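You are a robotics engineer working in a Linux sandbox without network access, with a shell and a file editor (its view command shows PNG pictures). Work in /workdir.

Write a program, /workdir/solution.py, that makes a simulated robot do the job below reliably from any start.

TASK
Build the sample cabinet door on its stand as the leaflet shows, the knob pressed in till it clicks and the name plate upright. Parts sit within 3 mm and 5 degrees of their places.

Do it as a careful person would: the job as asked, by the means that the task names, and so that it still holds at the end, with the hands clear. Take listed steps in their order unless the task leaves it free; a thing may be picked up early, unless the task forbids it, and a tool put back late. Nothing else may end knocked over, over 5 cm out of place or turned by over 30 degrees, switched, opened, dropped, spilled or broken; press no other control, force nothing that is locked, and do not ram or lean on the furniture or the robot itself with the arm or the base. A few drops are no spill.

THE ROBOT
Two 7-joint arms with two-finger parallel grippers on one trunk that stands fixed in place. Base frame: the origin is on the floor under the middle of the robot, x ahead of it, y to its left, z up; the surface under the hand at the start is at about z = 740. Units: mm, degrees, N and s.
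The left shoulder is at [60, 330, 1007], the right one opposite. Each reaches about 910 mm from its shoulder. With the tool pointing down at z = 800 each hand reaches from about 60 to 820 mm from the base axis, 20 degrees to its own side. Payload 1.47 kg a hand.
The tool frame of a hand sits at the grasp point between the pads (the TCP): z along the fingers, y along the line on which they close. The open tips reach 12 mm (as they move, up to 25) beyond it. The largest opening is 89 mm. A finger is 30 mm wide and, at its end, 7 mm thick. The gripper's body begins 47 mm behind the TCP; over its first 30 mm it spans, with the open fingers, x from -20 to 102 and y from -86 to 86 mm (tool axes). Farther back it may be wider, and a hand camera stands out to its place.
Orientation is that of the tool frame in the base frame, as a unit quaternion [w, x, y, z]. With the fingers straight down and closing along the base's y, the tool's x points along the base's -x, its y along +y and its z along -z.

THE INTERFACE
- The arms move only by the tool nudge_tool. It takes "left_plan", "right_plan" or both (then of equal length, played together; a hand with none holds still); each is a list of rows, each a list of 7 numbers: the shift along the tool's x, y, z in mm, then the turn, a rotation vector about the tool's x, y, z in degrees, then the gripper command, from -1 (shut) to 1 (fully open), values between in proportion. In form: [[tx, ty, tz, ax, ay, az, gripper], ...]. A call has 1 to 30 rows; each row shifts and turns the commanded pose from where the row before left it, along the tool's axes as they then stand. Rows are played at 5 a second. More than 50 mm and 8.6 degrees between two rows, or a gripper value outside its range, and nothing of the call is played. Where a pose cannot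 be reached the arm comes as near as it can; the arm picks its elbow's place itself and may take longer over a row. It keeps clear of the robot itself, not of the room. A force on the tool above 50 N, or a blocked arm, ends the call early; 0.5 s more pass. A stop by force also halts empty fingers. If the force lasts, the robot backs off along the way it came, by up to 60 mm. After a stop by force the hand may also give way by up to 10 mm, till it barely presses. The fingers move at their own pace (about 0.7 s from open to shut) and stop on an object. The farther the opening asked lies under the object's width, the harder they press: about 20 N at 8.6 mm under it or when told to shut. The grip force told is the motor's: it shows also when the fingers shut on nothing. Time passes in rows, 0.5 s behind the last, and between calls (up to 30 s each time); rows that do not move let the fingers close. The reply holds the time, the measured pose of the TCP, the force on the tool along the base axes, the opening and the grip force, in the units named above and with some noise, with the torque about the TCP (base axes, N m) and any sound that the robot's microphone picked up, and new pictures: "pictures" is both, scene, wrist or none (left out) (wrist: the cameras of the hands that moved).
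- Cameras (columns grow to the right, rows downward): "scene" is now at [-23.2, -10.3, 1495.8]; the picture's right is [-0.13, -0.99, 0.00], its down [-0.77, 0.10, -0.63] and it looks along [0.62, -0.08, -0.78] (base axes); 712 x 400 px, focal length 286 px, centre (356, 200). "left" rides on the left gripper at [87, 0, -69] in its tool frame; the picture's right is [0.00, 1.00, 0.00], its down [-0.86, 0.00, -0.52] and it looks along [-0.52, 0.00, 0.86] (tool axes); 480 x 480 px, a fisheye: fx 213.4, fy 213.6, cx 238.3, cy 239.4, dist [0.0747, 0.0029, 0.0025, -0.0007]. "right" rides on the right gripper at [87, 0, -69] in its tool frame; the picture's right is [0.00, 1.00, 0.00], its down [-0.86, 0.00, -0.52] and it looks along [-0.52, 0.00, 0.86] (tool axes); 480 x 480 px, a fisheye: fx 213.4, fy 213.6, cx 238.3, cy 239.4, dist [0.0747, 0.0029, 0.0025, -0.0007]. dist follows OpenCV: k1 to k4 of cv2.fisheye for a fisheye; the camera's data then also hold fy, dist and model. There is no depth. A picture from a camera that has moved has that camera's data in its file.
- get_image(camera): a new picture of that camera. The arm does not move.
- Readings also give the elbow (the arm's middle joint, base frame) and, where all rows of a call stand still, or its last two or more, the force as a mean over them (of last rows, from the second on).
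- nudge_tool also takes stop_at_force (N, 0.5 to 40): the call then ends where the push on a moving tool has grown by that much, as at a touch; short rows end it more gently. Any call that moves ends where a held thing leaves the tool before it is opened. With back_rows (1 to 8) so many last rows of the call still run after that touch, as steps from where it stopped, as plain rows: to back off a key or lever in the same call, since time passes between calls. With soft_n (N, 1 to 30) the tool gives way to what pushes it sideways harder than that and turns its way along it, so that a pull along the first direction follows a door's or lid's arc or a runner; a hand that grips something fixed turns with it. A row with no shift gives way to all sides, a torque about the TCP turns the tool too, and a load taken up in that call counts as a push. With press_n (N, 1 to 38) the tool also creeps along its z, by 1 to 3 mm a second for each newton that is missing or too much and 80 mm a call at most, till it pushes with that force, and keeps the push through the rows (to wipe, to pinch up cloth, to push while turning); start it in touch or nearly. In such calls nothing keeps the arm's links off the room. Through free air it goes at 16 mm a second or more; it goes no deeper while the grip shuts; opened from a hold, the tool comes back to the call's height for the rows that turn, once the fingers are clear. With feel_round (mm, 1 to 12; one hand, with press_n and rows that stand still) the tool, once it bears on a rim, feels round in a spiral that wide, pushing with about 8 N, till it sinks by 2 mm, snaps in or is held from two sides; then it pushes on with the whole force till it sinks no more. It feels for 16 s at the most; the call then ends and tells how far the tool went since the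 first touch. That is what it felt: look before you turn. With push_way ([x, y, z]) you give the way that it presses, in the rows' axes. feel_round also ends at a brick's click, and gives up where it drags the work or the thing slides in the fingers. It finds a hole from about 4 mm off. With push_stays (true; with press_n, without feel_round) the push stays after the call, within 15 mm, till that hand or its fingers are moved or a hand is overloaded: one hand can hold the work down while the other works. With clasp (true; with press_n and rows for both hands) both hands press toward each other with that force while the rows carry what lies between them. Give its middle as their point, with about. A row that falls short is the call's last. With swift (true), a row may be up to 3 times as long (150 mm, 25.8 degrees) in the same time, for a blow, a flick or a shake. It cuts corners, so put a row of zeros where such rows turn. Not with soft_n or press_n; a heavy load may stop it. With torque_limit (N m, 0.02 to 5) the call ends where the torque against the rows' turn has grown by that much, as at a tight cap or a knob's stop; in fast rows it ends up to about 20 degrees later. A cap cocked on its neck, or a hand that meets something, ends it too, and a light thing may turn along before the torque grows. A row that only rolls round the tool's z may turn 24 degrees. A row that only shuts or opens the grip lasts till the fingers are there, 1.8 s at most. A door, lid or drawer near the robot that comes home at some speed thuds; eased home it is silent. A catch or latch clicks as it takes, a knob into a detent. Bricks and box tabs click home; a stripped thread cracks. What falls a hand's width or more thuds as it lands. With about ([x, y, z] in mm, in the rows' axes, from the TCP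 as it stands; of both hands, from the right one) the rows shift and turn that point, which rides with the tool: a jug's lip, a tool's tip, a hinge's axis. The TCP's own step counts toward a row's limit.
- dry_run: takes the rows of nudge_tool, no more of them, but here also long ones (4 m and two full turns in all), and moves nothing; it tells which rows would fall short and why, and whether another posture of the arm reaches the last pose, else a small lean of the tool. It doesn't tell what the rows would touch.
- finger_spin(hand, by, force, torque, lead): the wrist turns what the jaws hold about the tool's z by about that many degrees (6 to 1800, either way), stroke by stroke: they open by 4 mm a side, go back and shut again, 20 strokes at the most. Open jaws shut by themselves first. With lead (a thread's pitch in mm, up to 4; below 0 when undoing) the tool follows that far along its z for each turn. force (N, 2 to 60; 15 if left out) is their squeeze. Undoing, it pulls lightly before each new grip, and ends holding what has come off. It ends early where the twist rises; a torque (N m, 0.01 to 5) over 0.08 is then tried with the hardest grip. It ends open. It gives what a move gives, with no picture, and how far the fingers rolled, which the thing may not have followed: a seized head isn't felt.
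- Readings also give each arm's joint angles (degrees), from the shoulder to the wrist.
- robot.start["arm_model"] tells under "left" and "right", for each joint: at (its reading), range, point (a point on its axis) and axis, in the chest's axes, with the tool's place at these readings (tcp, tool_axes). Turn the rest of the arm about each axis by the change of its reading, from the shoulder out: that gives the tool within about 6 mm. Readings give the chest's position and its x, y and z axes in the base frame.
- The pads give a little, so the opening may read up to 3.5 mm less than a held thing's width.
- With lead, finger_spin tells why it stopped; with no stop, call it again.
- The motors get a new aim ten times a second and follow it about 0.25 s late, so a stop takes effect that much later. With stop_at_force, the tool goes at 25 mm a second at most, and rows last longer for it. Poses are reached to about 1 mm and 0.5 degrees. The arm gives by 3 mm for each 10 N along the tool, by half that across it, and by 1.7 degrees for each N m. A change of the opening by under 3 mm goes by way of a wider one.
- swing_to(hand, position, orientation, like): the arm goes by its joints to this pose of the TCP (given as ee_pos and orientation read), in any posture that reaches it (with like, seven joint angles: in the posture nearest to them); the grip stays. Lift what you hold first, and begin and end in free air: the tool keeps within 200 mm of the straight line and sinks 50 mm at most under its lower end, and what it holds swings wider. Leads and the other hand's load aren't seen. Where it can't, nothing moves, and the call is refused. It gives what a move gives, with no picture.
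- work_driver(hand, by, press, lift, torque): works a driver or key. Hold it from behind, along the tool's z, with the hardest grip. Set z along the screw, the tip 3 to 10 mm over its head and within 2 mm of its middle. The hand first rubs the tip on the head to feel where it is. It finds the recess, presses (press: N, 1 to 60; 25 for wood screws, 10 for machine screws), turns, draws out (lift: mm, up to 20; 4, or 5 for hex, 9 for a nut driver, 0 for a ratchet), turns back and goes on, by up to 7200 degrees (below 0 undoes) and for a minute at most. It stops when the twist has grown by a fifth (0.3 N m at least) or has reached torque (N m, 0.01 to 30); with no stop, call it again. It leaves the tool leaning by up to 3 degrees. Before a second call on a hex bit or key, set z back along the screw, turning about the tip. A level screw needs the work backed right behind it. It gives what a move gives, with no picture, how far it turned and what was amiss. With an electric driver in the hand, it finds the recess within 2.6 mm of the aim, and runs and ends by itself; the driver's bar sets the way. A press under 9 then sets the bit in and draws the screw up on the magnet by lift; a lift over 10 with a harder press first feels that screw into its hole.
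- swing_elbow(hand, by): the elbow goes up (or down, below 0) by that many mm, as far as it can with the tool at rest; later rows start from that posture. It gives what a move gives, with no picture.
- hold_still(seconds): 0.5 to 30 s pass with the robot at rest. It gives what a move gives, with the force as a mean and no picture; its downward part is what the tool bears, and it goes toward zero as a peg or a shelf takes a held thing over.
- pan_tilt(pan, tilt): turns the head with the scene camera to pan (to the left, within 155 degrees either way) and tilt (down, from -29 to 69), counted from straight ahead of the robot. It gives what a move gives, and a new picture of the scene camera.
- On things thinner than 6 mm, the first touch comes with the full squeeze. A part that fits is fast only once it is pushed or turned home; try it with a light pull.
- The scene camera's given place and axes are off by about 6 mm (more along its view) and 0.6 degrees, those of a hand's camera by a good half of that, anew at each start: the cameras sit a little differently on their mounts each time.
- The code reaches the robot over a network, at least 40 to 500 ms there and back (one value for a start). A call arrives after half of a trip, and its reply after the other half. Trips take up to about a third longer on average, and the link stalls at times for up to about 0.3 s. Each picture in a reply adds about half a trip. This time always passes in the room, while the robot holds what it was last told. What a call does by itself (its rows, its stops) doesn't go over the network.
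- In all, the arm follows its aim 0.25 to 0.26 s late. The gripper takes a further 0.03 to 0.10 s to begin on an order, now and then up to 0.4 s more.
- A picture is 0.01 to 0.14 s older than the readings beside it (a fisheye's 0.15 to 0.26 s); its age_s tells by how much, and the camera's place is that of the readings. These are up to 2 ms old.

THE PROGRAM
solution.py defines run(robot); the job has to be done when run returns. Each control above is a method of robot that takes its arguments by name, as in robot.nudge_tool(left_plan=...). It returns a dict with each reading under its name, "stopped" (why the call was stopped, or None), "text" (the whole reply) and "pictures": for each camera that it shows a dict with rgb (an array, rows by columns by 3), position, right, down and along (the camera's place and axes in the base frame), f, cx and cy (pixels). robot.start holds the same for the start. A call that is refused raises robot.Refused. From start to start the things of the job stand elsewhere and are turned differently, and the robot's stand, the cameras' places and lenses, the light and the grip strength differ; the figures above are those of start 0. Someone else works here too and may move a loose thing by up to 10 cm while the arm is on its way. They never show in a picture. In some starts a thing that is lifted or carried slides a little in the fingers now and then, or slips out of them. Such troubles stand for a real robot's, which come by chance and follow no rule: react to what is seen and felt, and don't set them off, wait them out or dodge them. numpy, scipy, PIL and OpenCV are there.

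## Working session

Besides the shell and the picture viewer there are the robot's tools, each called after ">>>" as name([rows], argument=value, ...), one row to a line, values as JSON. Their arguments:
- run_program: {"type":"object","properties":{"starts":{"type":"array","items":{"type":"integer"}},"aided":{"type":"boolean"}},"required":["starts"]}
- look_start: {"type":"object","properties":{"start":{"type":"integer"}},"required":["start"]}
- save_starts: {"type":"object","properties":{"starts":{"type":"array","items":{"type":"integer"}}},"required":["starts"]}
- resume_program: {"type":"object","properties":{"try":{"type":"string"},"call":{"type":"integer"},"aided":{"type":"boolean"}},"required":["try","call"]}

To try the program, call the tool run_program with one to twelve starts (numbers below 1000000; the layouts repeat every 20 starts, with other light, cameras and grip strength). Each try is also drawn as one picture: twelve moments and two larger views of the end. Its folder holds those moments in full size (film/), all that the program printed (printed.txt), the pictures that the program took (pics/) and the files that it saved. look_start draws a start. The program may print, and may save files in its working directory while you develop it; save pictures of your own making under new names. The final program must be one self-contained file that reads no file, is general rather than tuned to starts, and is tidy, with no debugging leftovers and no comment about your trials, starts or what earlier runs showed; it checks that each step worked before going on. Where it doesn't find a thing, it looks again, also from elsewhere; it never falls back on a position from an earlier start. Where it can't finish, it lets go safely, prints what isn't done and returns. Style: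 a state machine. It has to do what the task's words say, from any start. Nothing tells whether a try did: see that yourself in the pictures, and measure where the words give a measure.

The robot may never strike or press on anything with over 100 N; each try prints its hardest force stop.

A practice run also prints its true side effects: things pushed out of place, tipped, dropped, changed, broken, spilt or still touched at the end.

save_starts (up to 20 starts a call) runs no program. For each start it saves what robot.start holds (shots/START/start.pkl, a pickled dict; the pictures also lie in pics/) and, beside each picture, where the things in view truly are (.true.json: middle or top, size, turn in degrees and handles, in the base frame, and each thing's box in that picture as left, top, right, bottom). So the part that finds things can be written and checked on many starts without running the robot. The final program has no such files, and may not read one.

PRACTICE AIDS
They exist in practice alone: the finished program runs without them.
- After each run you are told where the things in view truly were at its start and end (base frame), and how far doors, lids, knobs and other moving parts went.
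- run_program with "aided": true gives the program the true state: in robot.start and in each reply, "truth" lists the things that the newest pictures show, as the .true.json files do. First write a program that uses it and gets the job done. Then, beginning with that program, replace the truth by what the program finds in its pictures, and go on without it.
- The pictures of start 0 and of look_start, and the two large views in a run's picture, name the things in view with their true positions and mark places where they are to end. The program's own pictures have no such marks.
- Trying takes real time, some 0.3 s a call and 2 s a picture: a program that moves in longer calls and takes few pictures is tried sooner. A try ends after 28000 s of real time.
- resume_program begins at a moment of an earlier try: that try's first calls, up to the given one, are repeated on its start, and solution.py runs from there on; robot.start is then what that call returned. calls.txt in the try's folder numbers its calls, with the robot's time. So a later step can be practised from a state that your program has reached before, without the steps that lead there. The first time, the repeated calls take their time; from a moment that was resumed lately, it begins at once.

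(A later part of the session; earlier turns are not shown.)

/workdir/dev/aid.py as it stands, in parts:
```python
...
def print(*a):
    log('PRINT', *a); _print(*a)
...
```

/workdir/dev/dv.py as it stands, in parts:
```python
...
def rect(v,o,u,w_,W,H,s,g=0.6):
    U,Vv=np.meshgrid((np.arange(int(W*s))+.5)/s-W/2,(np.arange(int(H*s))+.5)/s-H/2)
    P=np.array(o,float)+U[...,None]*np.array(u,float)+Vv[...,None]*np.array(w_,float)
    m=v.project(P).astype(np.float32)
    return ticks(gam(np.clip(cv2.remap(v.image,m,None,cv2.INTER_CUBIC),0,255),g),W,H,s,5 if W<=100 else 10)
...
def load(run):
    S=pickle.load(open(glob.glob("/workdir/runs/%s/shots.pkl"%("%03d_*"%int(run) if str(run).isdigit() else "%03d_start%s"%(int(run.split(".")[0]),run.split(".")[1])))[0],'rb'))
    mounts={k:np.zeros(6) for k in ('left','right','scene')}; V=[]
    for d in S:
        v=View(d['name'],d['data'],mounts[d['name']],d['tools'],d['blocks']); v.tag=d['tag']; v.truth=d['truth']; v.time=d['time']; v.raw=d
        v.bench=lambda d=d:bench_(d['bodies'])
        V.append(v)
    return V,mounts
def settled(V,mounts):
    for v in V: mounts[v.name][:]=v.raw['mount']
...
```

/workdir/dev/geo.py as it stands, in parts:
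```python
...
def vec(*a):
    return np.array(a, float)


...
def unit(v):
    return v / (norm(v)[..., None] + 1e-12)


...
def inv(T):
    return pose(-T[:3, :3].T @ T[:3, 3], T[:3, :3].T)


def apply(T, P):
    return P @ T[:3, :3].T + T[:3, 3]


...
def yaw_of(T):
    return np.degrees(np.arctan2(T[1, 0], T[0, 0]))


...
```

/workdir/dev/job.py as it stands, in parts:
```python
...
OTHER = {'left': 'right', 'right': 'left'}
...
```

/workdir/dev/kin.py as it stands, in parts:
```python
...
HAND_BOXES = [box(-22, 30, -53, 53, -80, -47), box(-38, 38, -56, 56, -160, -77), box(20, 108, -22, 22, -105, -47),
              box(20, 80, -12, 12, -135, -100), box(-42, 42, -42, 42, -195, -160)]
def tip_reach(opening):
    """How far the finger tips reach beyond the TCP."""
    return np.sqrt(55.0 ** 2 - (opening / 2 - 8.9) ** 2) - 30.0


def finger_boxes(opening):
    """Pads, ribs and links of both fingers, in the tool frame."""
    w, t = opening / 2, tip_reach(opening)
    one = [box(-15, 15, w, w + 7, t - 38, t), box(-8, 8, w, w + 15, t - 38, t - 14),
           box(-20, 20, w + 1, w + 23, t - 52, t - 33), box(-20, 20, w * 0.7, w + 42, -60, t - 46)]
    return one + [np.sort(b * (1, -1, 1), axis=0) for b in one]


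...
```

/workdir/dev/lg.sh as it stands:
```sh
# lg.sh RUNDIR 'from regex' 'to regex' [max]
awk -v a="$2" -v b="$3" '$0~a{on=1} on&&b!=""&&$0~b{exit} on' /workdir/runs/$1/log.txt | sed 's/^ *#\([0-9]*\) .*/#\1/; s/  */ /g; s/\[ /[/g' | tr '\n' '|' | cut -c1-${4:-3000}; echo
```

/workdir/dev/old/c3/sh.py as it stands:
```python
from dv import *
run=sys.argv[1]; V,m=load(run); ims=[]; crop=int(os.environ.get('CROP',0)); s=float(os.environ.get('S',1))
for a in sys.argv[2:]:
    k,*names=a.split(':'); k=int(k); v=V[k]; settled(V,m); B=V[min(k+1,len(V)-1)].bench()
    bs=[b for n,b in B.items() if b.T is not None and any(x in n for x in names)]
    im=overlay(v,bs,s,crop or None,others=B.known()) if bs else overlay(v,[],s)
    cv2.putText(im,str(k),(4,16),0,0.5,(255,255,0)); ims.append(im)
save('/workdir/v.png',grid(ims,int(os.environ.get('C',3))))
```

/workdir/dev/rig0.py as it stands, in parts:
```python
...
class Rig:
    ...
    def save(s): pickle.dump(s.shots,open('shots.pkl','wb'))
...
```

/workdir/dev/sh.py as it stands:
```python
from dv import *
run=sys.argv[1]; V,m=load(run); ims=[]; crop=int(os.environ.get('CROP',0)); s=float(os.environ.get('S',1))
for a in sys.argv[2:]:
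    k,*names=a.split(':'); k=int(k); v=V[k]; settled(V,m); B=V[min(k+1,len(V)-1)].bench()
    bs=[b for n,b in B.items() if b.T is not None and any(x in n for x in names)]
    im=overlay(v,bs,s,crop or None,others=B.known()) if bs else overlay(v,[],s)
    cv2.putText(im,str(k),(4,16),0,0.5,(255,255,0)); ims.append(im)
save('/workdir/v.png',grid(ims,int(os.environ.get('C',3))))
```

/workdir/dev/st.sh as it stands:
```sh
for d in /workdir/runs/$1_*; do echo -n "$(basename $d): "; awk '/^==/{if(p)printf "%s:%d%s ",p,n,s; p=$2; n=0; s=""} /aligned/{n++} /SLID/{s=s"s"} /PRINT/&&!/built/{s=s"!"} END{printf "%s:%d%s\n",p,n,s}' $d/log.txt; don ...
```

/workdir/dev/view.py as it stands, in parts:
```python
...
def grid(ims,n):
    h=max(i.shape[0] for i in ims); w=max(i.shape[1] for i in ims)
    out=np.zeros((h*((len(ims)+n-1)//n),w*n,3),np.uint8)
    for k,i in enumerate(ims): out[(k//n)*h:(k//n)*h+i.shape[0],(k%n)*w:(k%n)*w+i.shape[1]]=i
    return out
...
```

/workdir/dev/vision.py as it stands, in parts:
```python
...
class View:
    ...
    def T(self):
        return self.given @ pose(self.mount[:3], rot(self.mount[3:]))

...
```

>>> run_program(starts=[22,43,24,25,31,37,38,39], aided=true)

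```text
start 22: the program ran to its end; ended at 827 s after 419 calls; force stops 0; side effects: none; picture: runs/028_start22/film.png
truly, at the start (base frame, mm): sample stand middle [498.0, -82.0, 756.0], turned -91.0 degrees; plain stile middle [578.0, 124.0, 854.0], turned -96.0 degrees; drilled stile middle [532.0, 195.0, 854.0], turned -96.0 degrees; door rail middle [362.0, -290.0, 759.0], turned -84.0 degrees; door rail middle [351.0, -45.0, 759.0], turned -75.0 degrees; door panel middle [524.0, -297.0, 814.0], turned -84.0 degrees; crown moulding middle [276.0, -142.0, 751.0], turned -92.0 degrees; name plate middle [450.0, -305.0, 773.0], turned -84.0 degrees; square knob middle [397.0, 183.0, 758.0], turned 136.0 degrees; panel holder middle [489.0, -300.0, 754.0], turned -84.0 degrees; wick cup middle [516.0, -436.0, 769.0], turned -90.0 degrees; stile holder middle [523.0, 163.0, 755.0], turned -96.0 degrees; slate strip middle [476.0, 287.0, 746.0], turned -87.0 degrees; leaflet middle [794.0, -131.0, 873.0], turned -95.0 degrees; basil pot middle [621.0, -436.0, 791.0], turned -90.0 degrees; amber strip middle [526.0, 287.0, 746.0], turned -94.0 degrees
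truly, at the end (base frame, mm): sample stand middle [498.0, -82.0, 756.0], turned -91.0 degrees; plain stile middle [509.0, -6.0, 856.0], turned -91.0 degrees; drilled stile middle [506.0, -158.0, 856.0], turned -91.0 degrees; door rail middle [508.0, -82.0, 791.0], turned -91.0 degrees; door rail middle [508.0, -81.0, 943.0], turned -91.0 degrees; door panel middle [508.0, -82.0, 867.0], turned -91.0 degrees; crown moulding middle [508.0, -82.0, 964.0], turned -91.0 degrees; name plate middle [456.0, -80.0, 775.0], turned -91.0 degrees; square knob middle [489.0, -162.0, 917.0], turned -91.0 degrees; wick cup middle [516.0, -436.0, 769.0], turned -90.0 degrees; black strip middle [491.0, 427.0, 746.0], turned -88.0 degrees; wick cup middle [516.0, -518.0, 769.0], turned -90.0 degrees
The door is built.

start 43: the program ran to its end; ended at 809 s after 448 calls; force stops 0; side effects: none; picture: runs/028_start43/film.png
truly, at the start (base frame, mm): sample stand middle [479.0, -129.0, 756.0], turned -99.0 degrees; plain stile middle [603.0, 66.0, 854.0], turned -91.0 degrees; drilled stile middle [552.0, 133.0, 854.0], turned -91.0 degrees; door rail middle [289.0, 45.0, 759.0], turned 103.0 degrees; door rail middle [365.0, -83.0, 759.0], turned -88.0 degrees; door panel middle [488.0, -356.0, 814.0], turned -96.0 degrees; crown moulding middle [274.0, -172.0, 751.0], turned 106.0 degrees; name plate middle [413.0, -349.0, 773.0], turned -96.0 degrees; square knob middle [392.0, 49.0, 758.0], turned -84.0 degrees; slate strip middle [476.0, 237.0, 746.0], turned -87.0 degrees; stile holder middle [546.0, 100.0, 755.0], turned -91.0 degrees; amber strip middle [526.0, 237.0, 746.0], turned -94.0 degrees; pearl strip middle [576.0, 237.0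, 746.0], turned -88.0 degrees; square stone tile middle [641.0, 237.0, 746.0], turned -96.0 degrees; panel holder middle [453.0, -353.0, 754.0], turned -96.0 degrees; black strip middle [491.0, 377.0, 746.0], turned -88.0 degrees
truly, at the end (base frame, mm): sample stand middle [479.0, -129.0, 756.0], turned -99.0 degrees; plain stile middle [501.0, -55.0, 856.0], turned -99.0 degrees; drilled stile middle [477.0, -206.0, 856.0], turned -99.0 degrees; door rail middle [489.0, -130.0, 791.0], turned 81.0 degrees; door rail middle [489.0, -131.0, 943.0], turned -99.0 degrees; door panel middle [489.0, -130.0, 867.0], turned -99.0 degrees; crown moulding middle [489.0, -130.0, 965.0], turned 81.0 degrees; name plate middle [438.0, -122.0, 775.0], turned -99.0 degrees; square knob middle [459.0, -208.0, 917.0], turned 98.0 degrees; panel holder middle [453.0, -353.0, 754.0], turned -96.0 degrees; wick cup middle [516.0, -486.0, 769.0], turned -90.0 degrees; black strip middle [491.0, 377.0, 746.0], turned -88.0 degrees
The door is built.

start 24: the program ran to its end; ended at 1078 s after 500 calls; force stops 0; side effects: none; picture: runs/028_start24/film.png
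truly, at the start (base frame, mm): sample stand middle [531.0, -161.0, 756.0], turned -91.0 degrees; plain stile middle [625.0, 30.0, 854.0], turned -85.0 degrees; drilled stile middle [567.0, 91.0, 854.0], turned -85.0 degrees; door rail middle [420.0, 72.0, 759.0], turned 99.0 degrees; door rail middle [409.0, -130.0, 759.0], turned -95.0 degrees; door panel middle [527.0, -399.0, 814.0], turned -92.0 degrees; crown moulding middle [336.0, -300.0, 751.0], turned -89.0 degrees; name plate middle [452.0, -396.0, 773.0], turned -92.0 degrees; square knob middle [428.0, -262.0, 758.0], turned -160.0 degrees; panel holder middle [492.0, -397.0, 754.0], turned -92.0 degrees; wick cup middle [566.0, -536.0, 769.0], turned -90.0 degrees; stile holder middle [565.0, 58.0, 755.0], turned -85.0 degrees; slate strip middle [526.0, 187.0, 746.0], turned -87.0 degrees; basil pot middle [671.0, -536.0, 791.0], turned -90.0 degrees; wick cup middle [566.0, -618.0, 769.0], turned -90.0 degrees; amber strip middle [576.0, 187.0, 746.0], turned -94.0 degrees
truly, at the end (base frame, mm): sample stand middle [531.0, -161.0, 756.0], turned -91.0 degrees; plain stile middle [543.0, -85.0, 856.0], turned -91.0 degrees; drilled stile middle [540.0, -237.0, 856.0], turned -91.0 degrees; door rail middle [542.0, -161.0, 791.0], turned 89.0 degrees; door rail middle [541.0, -161.0, 943.0], turned -91.0 degrees; door panel middle [542.0, -161.0, 867.0], turned -91.0 degrees; crown moulding middle [541.0, -162.0, 964.0], turned -91.0 degrees; name plate middle [489.0, -160.0, 775.0], turned -91.0 degrees; square knob middle [523.0, -242.0, 917.0], turned -93.0 degrees; panel holder middle [491.0, -397.0, 754.0], turned -92.0 degrees
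The door is built.

start 25: the program ran to its end; ended at 1003 s after 500 calls; force stops 0; side effects: none; picture: runs/028_start25/film.png
truly, at the start (base frame, mm): sample stand middle [525.0, -122.0, 756.0], turned 100.0 degrees; plain stile middle [558.0, 87.0, 854.0], turned -90.0 degrees; drilled stile middle [505.0, 153.0, 854.0], turned -90.0 degrees; door rail middle [333.0, -301.0, 759.0], turned 77.0 degrees; door rail middle [367.0, -105.0, 759.0], turned -93.0 degrees; door panel middle [594.0, -350.0, 814.0], turned -78.0 degrees; crown moulding middle [261.0, -116.0, 751.0], turned -92.0 degrees; name plate middle [520.0, -366.0, 773.0], turned -78.0 degrees; square knob middle [361.0, -2.0, 758.0], turned -137.0 degrees; stile holder middle [500.0, 120.0, 755.0], turned -90.0 degrees; slate strip middle [476.0, 237.0, 746.0], turned -87.0 degrees; amber strip middle [526.0, 237.0, 746.0], turned -94.0 degrees; pearl strip middle [576.0, 237.0, 746.0], turned -88.0 degrees; square stone tile middle [641.0, 237.0, 746.0], turned -96.0 degrees; panel holder middle [559.0, -357.0, 754.0], turned -78.0 degrees; black strip middle [491.0, 377.0, 746.0], turned -88.0 degrees
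truly, at the end (base frame, mm): sample stand middle [525.0, -122.0, 756.0], turned 100.0 degrees; plain stile middle [528.0, -199.0, 856.0], turned 100.0 degrees; drilled stile middle [502.0, -48.0, 856.0], turned 100.0 degrees; door rail middle [515.0, -123.0, 791.0], turned 100.0 degrees; door rail middle [515.0, -122.0, 943.0], turned -80.0 degrees; door panel middle [515.0, -124.0, 867.0], turned -80.0 degrees; crown moulding middle [516.0, -123.0, 965.0], turned -80.0 degrees; name plate middle [567.0, -115.0, 775.0], turned 100.0 degrees; square knob middle [518.0, -40.0, 917.0], turned 100.0 degrees; wick cup middle [516.0, -486.0, 769.0], turned -90.0 degrees; black strip middle [491.0, 377.0, 746.0], turned -88.0 degrees
The door is built.

start 31: the program ran to its end; ended at 1259 s after 689 calls; force stops 0; side effects: none; picture: runs/028_start31/film.png
truly, at the start (base frame, mm): sample stand middle [538.0, -181.0, 756.0], turned -91.0 degrees; plain stile middle [653.0, -2.0, 854.0], turned -89.0 degrees; drilled stile middle [599.0, 63.0, 854.0], turned -89.0 degrees; door rail middle [419.0, -10.0, 759.0], turned 3.0 degrees; door rail middle [418.0, -116.0, 759.0], turned -89.0 degrees; door panel middle [566.0, -411.0, 814.0], turned -90.0 degrees; crown moulding middle [328.0, -193.0, 751.0], turned -87.0 degrees; name plate middle [491.0, -410.0, 773.0], turned -90.0 degrees; square knob middle [467.0, 134.0, 750.0], turned 37.0 degrees; amber strip middle [471.0, 202.0, 746.0], turned -83.0 degrees; slate strip middle [526.0, 187.0, 746.0], turned -87.0 degrees; stile holder middle [595.0, 30.0, 755.0], turned -89.0 degrees; pearl strip middle [626.0, 187.0, 746.0], turned -88.0 degrees; panel holder middle [531.0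, -410.0, 754.0], turned -90.0 degrees; black strip middle [541.0, 327.0, 746.0], turned -88.0 degrees
truly, at the end (base frame, mm): sample stand middle [538.0, -181.0, 756.0], turned -91.0 degrees; plain stile middle [549.0, -105.0, 856.0], turned -90.0 degrees; drilled stile middle [547.0, -257.0, 856.0], turned -91.0 degrees; door rail middle [548.0, -181.0, 791.0], turned -91.0 degrees; door rail middle [548.0, -181.0, 943.0], turned -91.0 degrees; door panel middle [548.0, -180.0, 867.0], turned -91.0 degrees; crown moulding middle [547.0, -181.0, 964.0], turned -91.0 degrees; name plate middle [496.0, -180.0, 775.0], turned -91.0 degrees; square knob middle [530.0, -262.0, 917.0], turned 89.0 degrees
knob: the part does not go in
The door is built.

start 37: the program ran to its end; ended at 939 s after 435 calls; force stops 0; side effects: none; picture: runs/028_start37/film.png
truly, at the start (base frame, mm): sample stand middle [554.0, -171.0, 756.0], turned -93.0 degrees; plain stile middle [632.0, 9.0, 854.0], turned -100.0 degrees; drilled stile middle [591.0, 83.0, 854.0], turned -100.0 degrees; door rail middle [405.0, -363.0, 759.0], turned -6.0 degrees; door rail middle [411.0, -106.0, 759.0], turned -67.0 degrees; door panel middle [608.0, -386.0, 814.0], turned -91.0 degrees; crown moulding middle [313.0, -63.0, 751.0], turned -101.0 degrees; name plate middle [533.0, -385.0, 773.0], turned -91.0 degrees; square knob middle [420.0, 78.0, 758.0], turned -47.0 degrees; slate strip middle [526.0, 187.0, 746.0], turned -87.0 degrees; stile holder middle [581.0, 51.0, 755.0], turned -100.0 degrees; amber strip middle [576.0, 187.0, 746.0], turned -94.0 degrees; pearl strip middle [626.0, 187.0, 746.0], turned -88.0 degrees; black strip middle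 [541.0, 327.0, 746.0], turned -88.0 degrees; copper strip middle [601.0, 327.0, 746.0], turned -89.0 degrees; square stone tile middle [691.0, 187.0, 746.0], turned -96.0 degrees
truly, at the end (base frame, mm): sample stand middle [554.0, -171.0, 756.0], turned -92.0 degrees; plain stile middle [567.0, -96.0, 856.0], turned -92.0 degrees; drilled stile middle [561.0, -248.0, 856.0], turned -93.0 degrees; door rail middle [564.0, -172.0, 791.0], turned 87.0 degrees; door rail middle [564.0, -171.0, 943.0], turned -93.0 degrees; door panel middle [564.0, -172.0, 867.0], turned -93.0 degrees; crown moulding middle [564.0, -172.0, 964.0], turned -92.0 degrees; name plate middle [512.0, -169.0, 775.0], turned -92.0 degrees; square knob middle [543.0, -252.0, 917.0], turned 87.0 degrees
The door is built.

start 38: the program ran to its end; ended at 929 s after 372 calls; force stops 0; side effects: none; picture: runs/028_start38/film.png
truly, at the start (base frame, mm): sample stand middle [471.0, -213.0, 756.0], turned -95.0 degrees; plain stile middle [552.0, -38.0, 854.0], turned -96.0 degrees; drilled stile middle [507.0, 33.0, 854.0], turned -96.0 degrees; door rail middle [331.0, -249.0, 759.0], turned -90.0 degrees; door rail middle [369.0, -208.0, 759.0], turned -90.0 degrees; door panel middle [546.0, -436.0, 814.0], turned -73.0 degrees; crown moulding middle [232.0, -140.0, 751.0], turned 92.0 degrees; name plate middle [475.0, -458.0, 773.0], turned -73.0 degrees; square knob middle [575.0, -189.0, 758.0], turned -174.0 degrees; stile holder middle [498.0, 1.0, 755.0], turned -96.0 degrees; slate strip middle [476.0, 137.0, 746.0], turned -87.0 degrees; amber strip middle [526.0, 137.0, 746.0], turned -94.0 degrees; panel holder middle [513.0, -446.0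, 754.0], turned -73.0 degrees; wick cup middle [516.0, -586.0, 769.0], turned -90.0 degrees; pearl strip middle [576.0, 137.0, 746.0], turned -88.0 degrees; basil pot middle [621.0, -586.0, 791.0], turned -90.0 degrees
truly, at the end (base frame, mm): 
lower rail: the fingers met something
lower rail: the fingers met something
lower rail: the fingers met something
lower rail: the fingers met something
lower rail: the part sticks in its joint
lower rail: the part sticks in its joint
lower rail: the part sticks in its joint
lower rail: the part sticks in its joint
lower rail: the part sticks in its joint
Not done: lower rail, panel, upper rail, crown, knob, name plate

start 39: the program ran to its end; ended at 1493 s after 693 calls; force stops 0; side effects: none; picture: runs/028_start39/film.png
truly, at the start (base frame, mm): sample stand middle [515.0, -90.0, 756.0], turned 95.0 degrees; plain stile middle [459.0, 104.0, 854.0], turned -82.0 degrees; drilled stile middle [398.0, 163.0, 854.0], turned -82.0 degrees; door rail middle [399.0, -330.0, 759.0], turned 122.0 degrees; door rail middle [371.0, -43.0, 759.0], turned -85.0 degrees; door panel middle [593.0, -316.0, 814.0], turned -96.0 degrees; crown moulding middle [268.0, -150.0, 751.0], turned -97.0 degrees; name plate middle [518.0, -308.0, 773.0], turned -96.0 degrees; square knob middle [460.0, 238.0, 750.0], turned 147.0 degrees; stile holder middle [397.0, 129.0, 755.0], turned -82.0 degrees; slate strip middle [477.0, 288.0, 746.0], turned -86.0 degrees; amber strip middle [526.0, 287.0, 746.0], turned -94.0 degrees; pearl strip middle [576.0, 287.0, 746.0], turned -88.0 degrees; panel holder middle [558.0, -312.0, 754.0], turned -96.0 degrees; black strip middle [491.0, 427.0, 746.0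], turned -88.0 degrees; square stone tile middle [641.0, 287.0, 746.0], turned -96.0 degrees
truly, at the end (base frame, mm): sample stand middle [515.0, -90.0, 756.0], turned 95.0 degrees; plain stile middle [512.0, -166.0, 856.0], turned 95.0 degrees; drilled stile middle [498.0, -15.0, 856.0], turned 94.0 degrees; door rail middle [505.0, -90.0, 791.0], turned 95.0 degrees; door rail middle [505.0, -90.0, 943.0], turned -85.0 degrees; door panel middle [505.0, -91.0, 867.0], turned -85.0 degrees; crown moulding middle [505.0, -91.0, 965.0], turned -85.0 degrees; square knob middle [515.0, -8.0, 917.0], turned 98.0 degrees; wick cup middle [516.0, -436.0, 769.0], turned -90.0 degrees; black strip middle [491.0, 427.0, 746.0], turned -88.0 degrees; wick cup middle [516.0, -518.0, 769.0], turned -90.0 degrees
knob: the fingers met something
knob: the fingers met something
knob: the fingers met something
knob: the part is not seen in its seat
The door is built.
```

```bash
cd /workdir/dev; sh st.sh 028; sh lg.sh 028_start38 '== lower' '' 3000; python3 - <<'E'
from dv import *
V,m=load('28.38')
k=[k for k,v in enumerate(V) if 'check_part' in v.tag][4]
B=V[k].bench()
for n in('lower rail','upper rail','crown'): print(n,B[n].middle,yaw_of(B[n].T),B[n].T[2,2])
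print([t for t in V[k].truth if 'rail' in t['name']],k)
E
```

```text
028_start22: plain:1 drilled:1 lower:1 panel:1s upper:1 crown:1s knob:1 name:1
028_start24: plain:8 drilled:1 lower:1 panel:1 upper:1 crown:1 knob:2 name:1s
028_start25: knob:0 plain:3ss drilled:1 lower:1 panel:2 upper:1 crown:1s knob:1 name:1
028_start31: plain:2 drilled:1 lower:1 panel:1 upper:1 crown:1 knob:20! knob:1 name:1
028_start37: plain:1 drilled:2 lower:1 panel:1s upper:1ss crown:1 knob:1 name:1s
028_start38: plain:3 drilled:1 lower:0! lower:0! lower:0! lower:0! lower:5!!!!!!
028_start39: plain:3 drilled:1 lower:1 panel:1 upper:1 crown:2 knob:0! knob:0! knob:0! knob:18! name:1s
028_start43: plain:5s drilled:1s lower:1 panel:1 upper:1 crown:1 knob:1 name:1
== lower rail right 19 14.1 lean [0.3 0.3] 95.56 190 fence 2 t 382.1|#35| seen 0.39 0.01 0.88 155.57|PRINT lower rail: the fingers met something|#36|#37|== lower rail right 19 14.18 lean [0.3 0.3] 95.56 190 fence 2 t 428.8|#38| seen 1.12 0.03 0.87 155.52|PRINT lower rail: the fingers met something|#39|#40|== lower rail right 19 18.23 lean [0.3 0.3] 95.56 190 fence 2 t 483.9|#41| seen 0.26 0.06 0.89 155.54|PRINT lower rail: the fingers met something|#42|#43|== lower rail right 19 18.21 lean [0.3 0.3] 95.56 190 fence 2 t 538.5|#44| seen 1.02 0.05 0.87 155.58|PRINT lower rail: the fingers met something|#45|#46|== lower rail right 19 19.64 lean [30. 30.] 79.63 190 fence 2 t 603.3|#47| seen 0.51 0.04 0.9 145.44|#48| seen 0.62 0.29 0.84 97.24| grip 18.8 28.2|#49|#50| held [-0.2 -1.1 -0. ] [0.1 0.3 -0.2] 0.83 62.28 62.28 |#51|#52| held [0.4 0.5 -0.2] [-0.1 -0.1 -0.5] 0.77 82.25 82.25 | door [0. -0.1] 0.12 0.88 104.89|#53|#54| held [0.6 0.6 -0.4] [-0.1 0.2 -0.4] 0.75 79.21 79.21 | door [-0.3 -0.4] -0.22 0.83 112.93| aligned [-0.4 0.1 193.1] [-0.2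, -0.4, -0.6]| entered [-1.3 -0.5 179.8] [0.7, -0.2, -1.1]| on [-0.1 -1.2 99.1] [0.4, -0.4, -0.5]| on [0.6 0.4 96.2] [1.4, -0.3, 0.0]| on [0.7 0.3 96.2] [0.1, 0.5, 0.4]|PRINT lower rail: the part sticks in its joint|#55|#56| held [0.5 0.6 -0.3] [-0.2 0. -0.2] 0.77 82.81 82.81 | door [0.1 0.2] 0.05 0.86 106.88|#57|#58| held [0.7 0.3 -0.6] [-0.2 -0. -0.3] 0.72 76.34 76.34 | door [0.4 -0.3] -0.17 0.87 107.93| aligned [-0.2 -0.6 193.2] [1.5, 0.1, -1.5]| entered [-0.2 -0.7 179.4] [-0.2, 0.1, -0.2]| on [-0.6 0.1 99.2] [0.2, 0.6, -1.0]| on [-0. 0.6 97.4] [0.7, 0.0, 0.6]|PRINT lower rail: the part sticks in its joint|#59|#60| held [0.4 0.4 -0.8] [-0.2 -0. -0.3] 0.74 80.37 80.37 | door [-0.1 0.1] 0.03 0.87 105.85|#61|#62| held [0.7 0.5 -0.4] [-0.2 0.1 -0.3] 0.73 76.75 76.75 | door [0.2 0.1] 0.1 0.86 106.56| aligned [0.1 -0.7 193.6] [0.0, 0.0, -0.1]| entered [-0.7 -1.1 180.2] [0.5, -0.2, -0.2]| on [0.1 -1.4 100.5] [0.8, 0.3, -0.7]| on [-0.2 -0.1 96.4] [0.3, -0.1, 0.7]| on [0.1 0.4 96.4] [0.8, 0.6, 0.7]|PRINT lower rail: the part sticks in its joint|#63|#64| held [0.5 0.1 -0.6] [-0.2 0. -0.1] 0.77 83.86 83.86 | door [-0.4 0.1] -0.02 0.89 105.08|#65|#66| held [0.6 0.6 -0.3] [-0.1 0.1 -0.1] 0.75 79.53 79.53 | door [0.5 -0. ] -0.13 0.86 114.04| aligned [-0.2 -0.3 192.9] [-0.7, 0.4, -1.5]| entered [-1.2 -0.3 179.7] [-0.1, -0.6, -0.3]| on [-1. -0.4 99.9] [-0.8, 0.2, -0.5]| on [-1.6 0.3 96.1] [-0.5, 0.2, 2.2]| on [-0.7 0.6 96. ] [0.1, 1.0, 0.8]|PRINT lower rail: the part sticks in its joint|#67|#68| held [0.6 0.6 -0.2] [-0.1 0.1 -0.1] 0.77 82.55 82.55 | door [-0.3 0.1] 0.02 0.87 106.17|#69|#70| held [0.6 0.6 -0.6] [-0.2 0.2 -0.1] 0.71 75.2 75.2 | door [-0.1 0.1] 0.06 0.84 113.49| aligned [1. 0.1 193.7] [0.2, 0.0, -0.6]| entered [0.4 -0.2 180.5] [0.7, 0.4, -0.3]| on [0.7 -0.3 99.1] [-0.1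, -0.1, -0.3]| on [1. 0.1 96.7] [0.3, 0.6, 0.9]| on [1. 0.1 96.8] [0.3, 0.8, 1.2]|PRINT lower rail: the part sticks in its joint|#71|#72| held [0.

lower rail [ 331.15 -248.72  759.  ] 89.59691917760532 1.0
upper rail [ 369.35 -208.07  759.  ] -89.95790358959964 -0.9999999999999998
crown [ 232.73 -139.78  751.5 ] 92.18515164359833 1.0
[{'name': 'door rail', 'centre': [331.0, -249.0, 759.0], 'size': [130.0, 19.0, 38.0], 'yaw': -90.0, 'tilt': 0, 'foot_top_z': [740.0, 778.0]}, {'name': 'door rail', 'centre': [369.0, -208.0, 759.0], 'size': [130.0, 19.0, 38.0], 'yaw': -90.0, 'tilt': 180, 'foot_top_z': [740.0, 778.0]}] 35
```

```bash
cd /workdir/dev; grep -n -B1 -A3 "stop" ../runs/028_start38/calls.txt | head -5; sed -n 1,3p ../runs/028_start38/calls.txt; python3 - <<'E'
from dv import *
V,m=load('28.38'); settled(V,m)
for k in (35,38,41,44,47,48):
    v=V[k]; B=v.bench(); G=inv(B['lower rail'].T)@v.tools['right']; print(k,G[:3,3]+60*G[:3,2]*(k!=48),G[:3,0],G[:3,2],v.raw['opening']['right'], (inv(B['lower rail'].T)@B['upper rail'].T)[:3,3])
v=V[53]; B=v.bench(); G=inv(B['stand'].T)@v.tools['right']; print(G)
E
S=1 C=3 python3 sh.py 28.38 35 47 48 53; python3 -c "
import cv2;a=cv2.imread('/workdir/v.png');print(a.shape)"
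```

```text
1 1.4 s swing_to
2 3.0 s swing_to
3 5.9 s swing_to
35 [ 0.23 -0.32 53.  ] [ 1. -0.  0.] [ 0. -0. -1.] 34.5 [ 40.92 -37.91  38.  ]
38 [ 0.18  0.46 52.9 ] [-1. -0.  0.] [-0.  0. -1.] 34.9 [ 41.05 -37.71  38.  ]
41 [ 0.25  0.18 52.9 ] [ 1. -0. -0.] [-0.  0. -1.] 34.3 [ 40.92 -37.38  38.  ]
44 [-0.06  0.19 52.6 ] [-1.  0.  0.] [ 0.  0. -1.] 34.7 [ 41.01 -37.61  38.  ]
47 [-26.97   0.19  50.24] [-0.87 -0.    0.5 ] [-0.5   0.   -0.87] 28.1 [ 40.89 -37.61  38.  ]
48 [-27.03   0.75  50.9 ] [-0.86 -0.    0.5 ] [-0.5  -0.   -0.86] 28.1 [ 40.47 -37.33  38.  ]
[[ -0.87   0.01  -0.5  -27.28]
 [  0.01   1.     0.01   9.12]
 [  0.5   -0.    -0.87 278.5 ]
 [  0.     0.     0.     1.  ]]
(960, 1440, 3)
```

View /workdir/v.png

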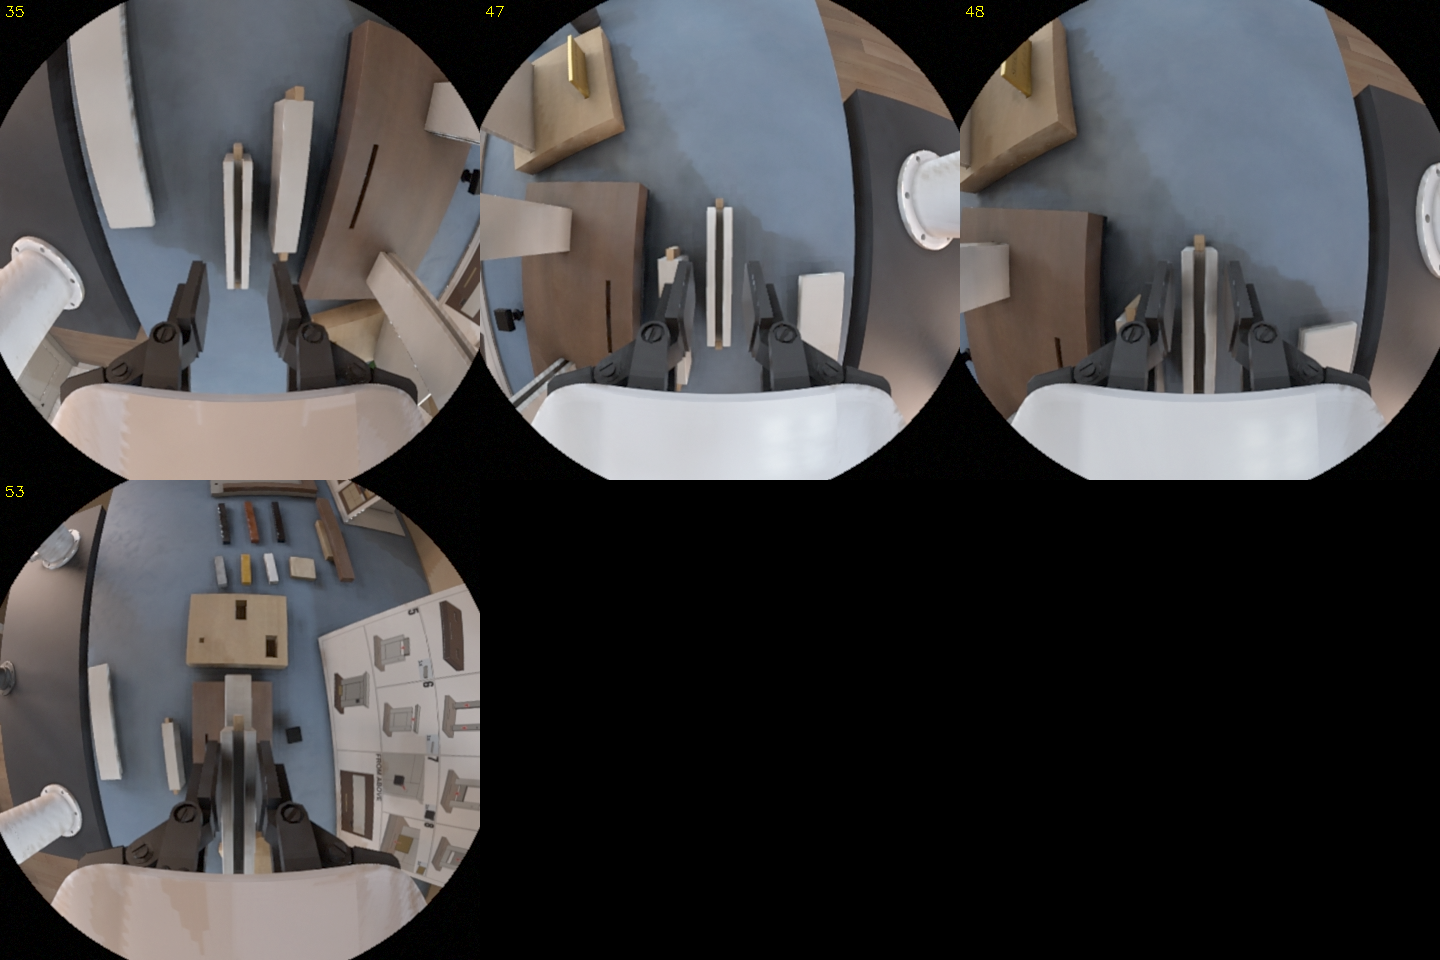

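```bash
cd /workdir/dev; python3 - <<'E'
from dv import *
V,m=load('28.38'); settled(V,m); ims=[]
for k,x in ((35,15),(35,8),(7,15)):
    v=V[k]; T=v.tools[v.name]; o=v.raw['opening'][v.name]; print(o,tip_reach(o))
    c=vec(x,-o/2-15,tip_reach(o)-25)
    im=rect(v,apply(T,c),T[:3,1],-T[:3,2],60,70,8,0.45)
    for b in finger_boxes(o)[4:]:
        p=lambda y,z:(int((y-c[1]+30)*8),int((c[2]-z+35)*8))
        cv2.rectangle(im,p(b[0,1],b[0,2]),p(b[1,1],b[1,2]),(255,0,0),1)
    ims.append(im)
save('/workdir/v.png',grid(ims,3))
E
```

```text
34.5 24.362464072188637
34.5 24.362464072188637
88.8 12.008927622589937
```

View /workdir/v.png

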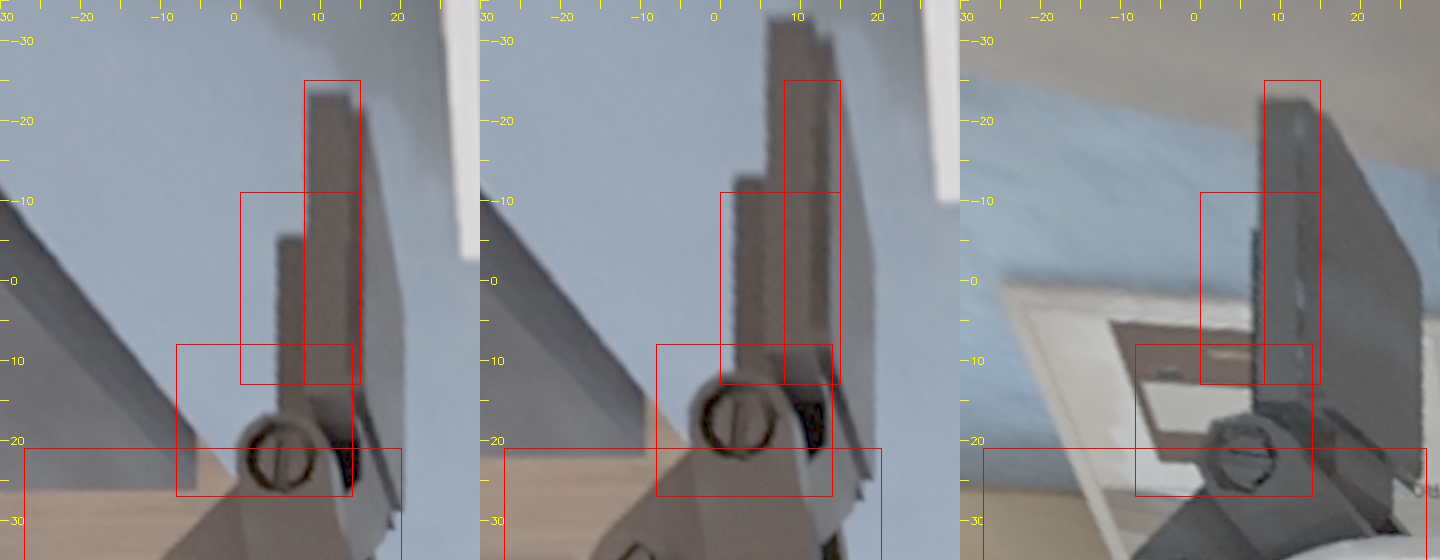

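```bash
cd /workdir/dev; python3 - <<'E'
from dv import *
ims=[]
for run in ('26.28','26.29','26.33','24.34'):
  V,m=load(run); settled(V,m); best=None
  for k,v in enumerate(V):
    if 'side_view' in v.tag:
        h=OTHER[v.name]; T=v.tools[h]; e=apply(inv(T),v.T[:3,3]); c=abs(unit(e-vec(0,0,-80))[1])
        if best is None or c>best[0]: best=(c,k,e)
  c,k,e=best; v=V[k]; T=v.tools[OTHER[v.name]]; print(run,k,c,e)
  im=rect(v,apply(T,vec(20,0,-90)),T[:3,0],T[:3,2],200,260,2,0.7)
  for b in HAND_BOXES:
        p=lambda x,z:(int((x-20+100)*2),int((z+90+130)*2))
        cv2.rectangle(im,p(b[0,0],b[0,2]),p(b[1,0],b[1,2]),(255,0,0),1)
  cv2.circle(im,p(-51,-80),4,(0,255,0),-1)
  ims.append(im)
save('/workdir/v.png',grid(ims,4))
E
```

```text
26.28 118 0.9224296338668935 [ -19.99  229.59 -174.01]
26.29 96 0.7908488795639312 [-144.1  -198.91  -25.87]
26.33 34 0.9208058280893491 [   5.75 -227.57   16.22]
24.34 50 0.9730202863022068 [  47.73 -234.04  -51.69]
```

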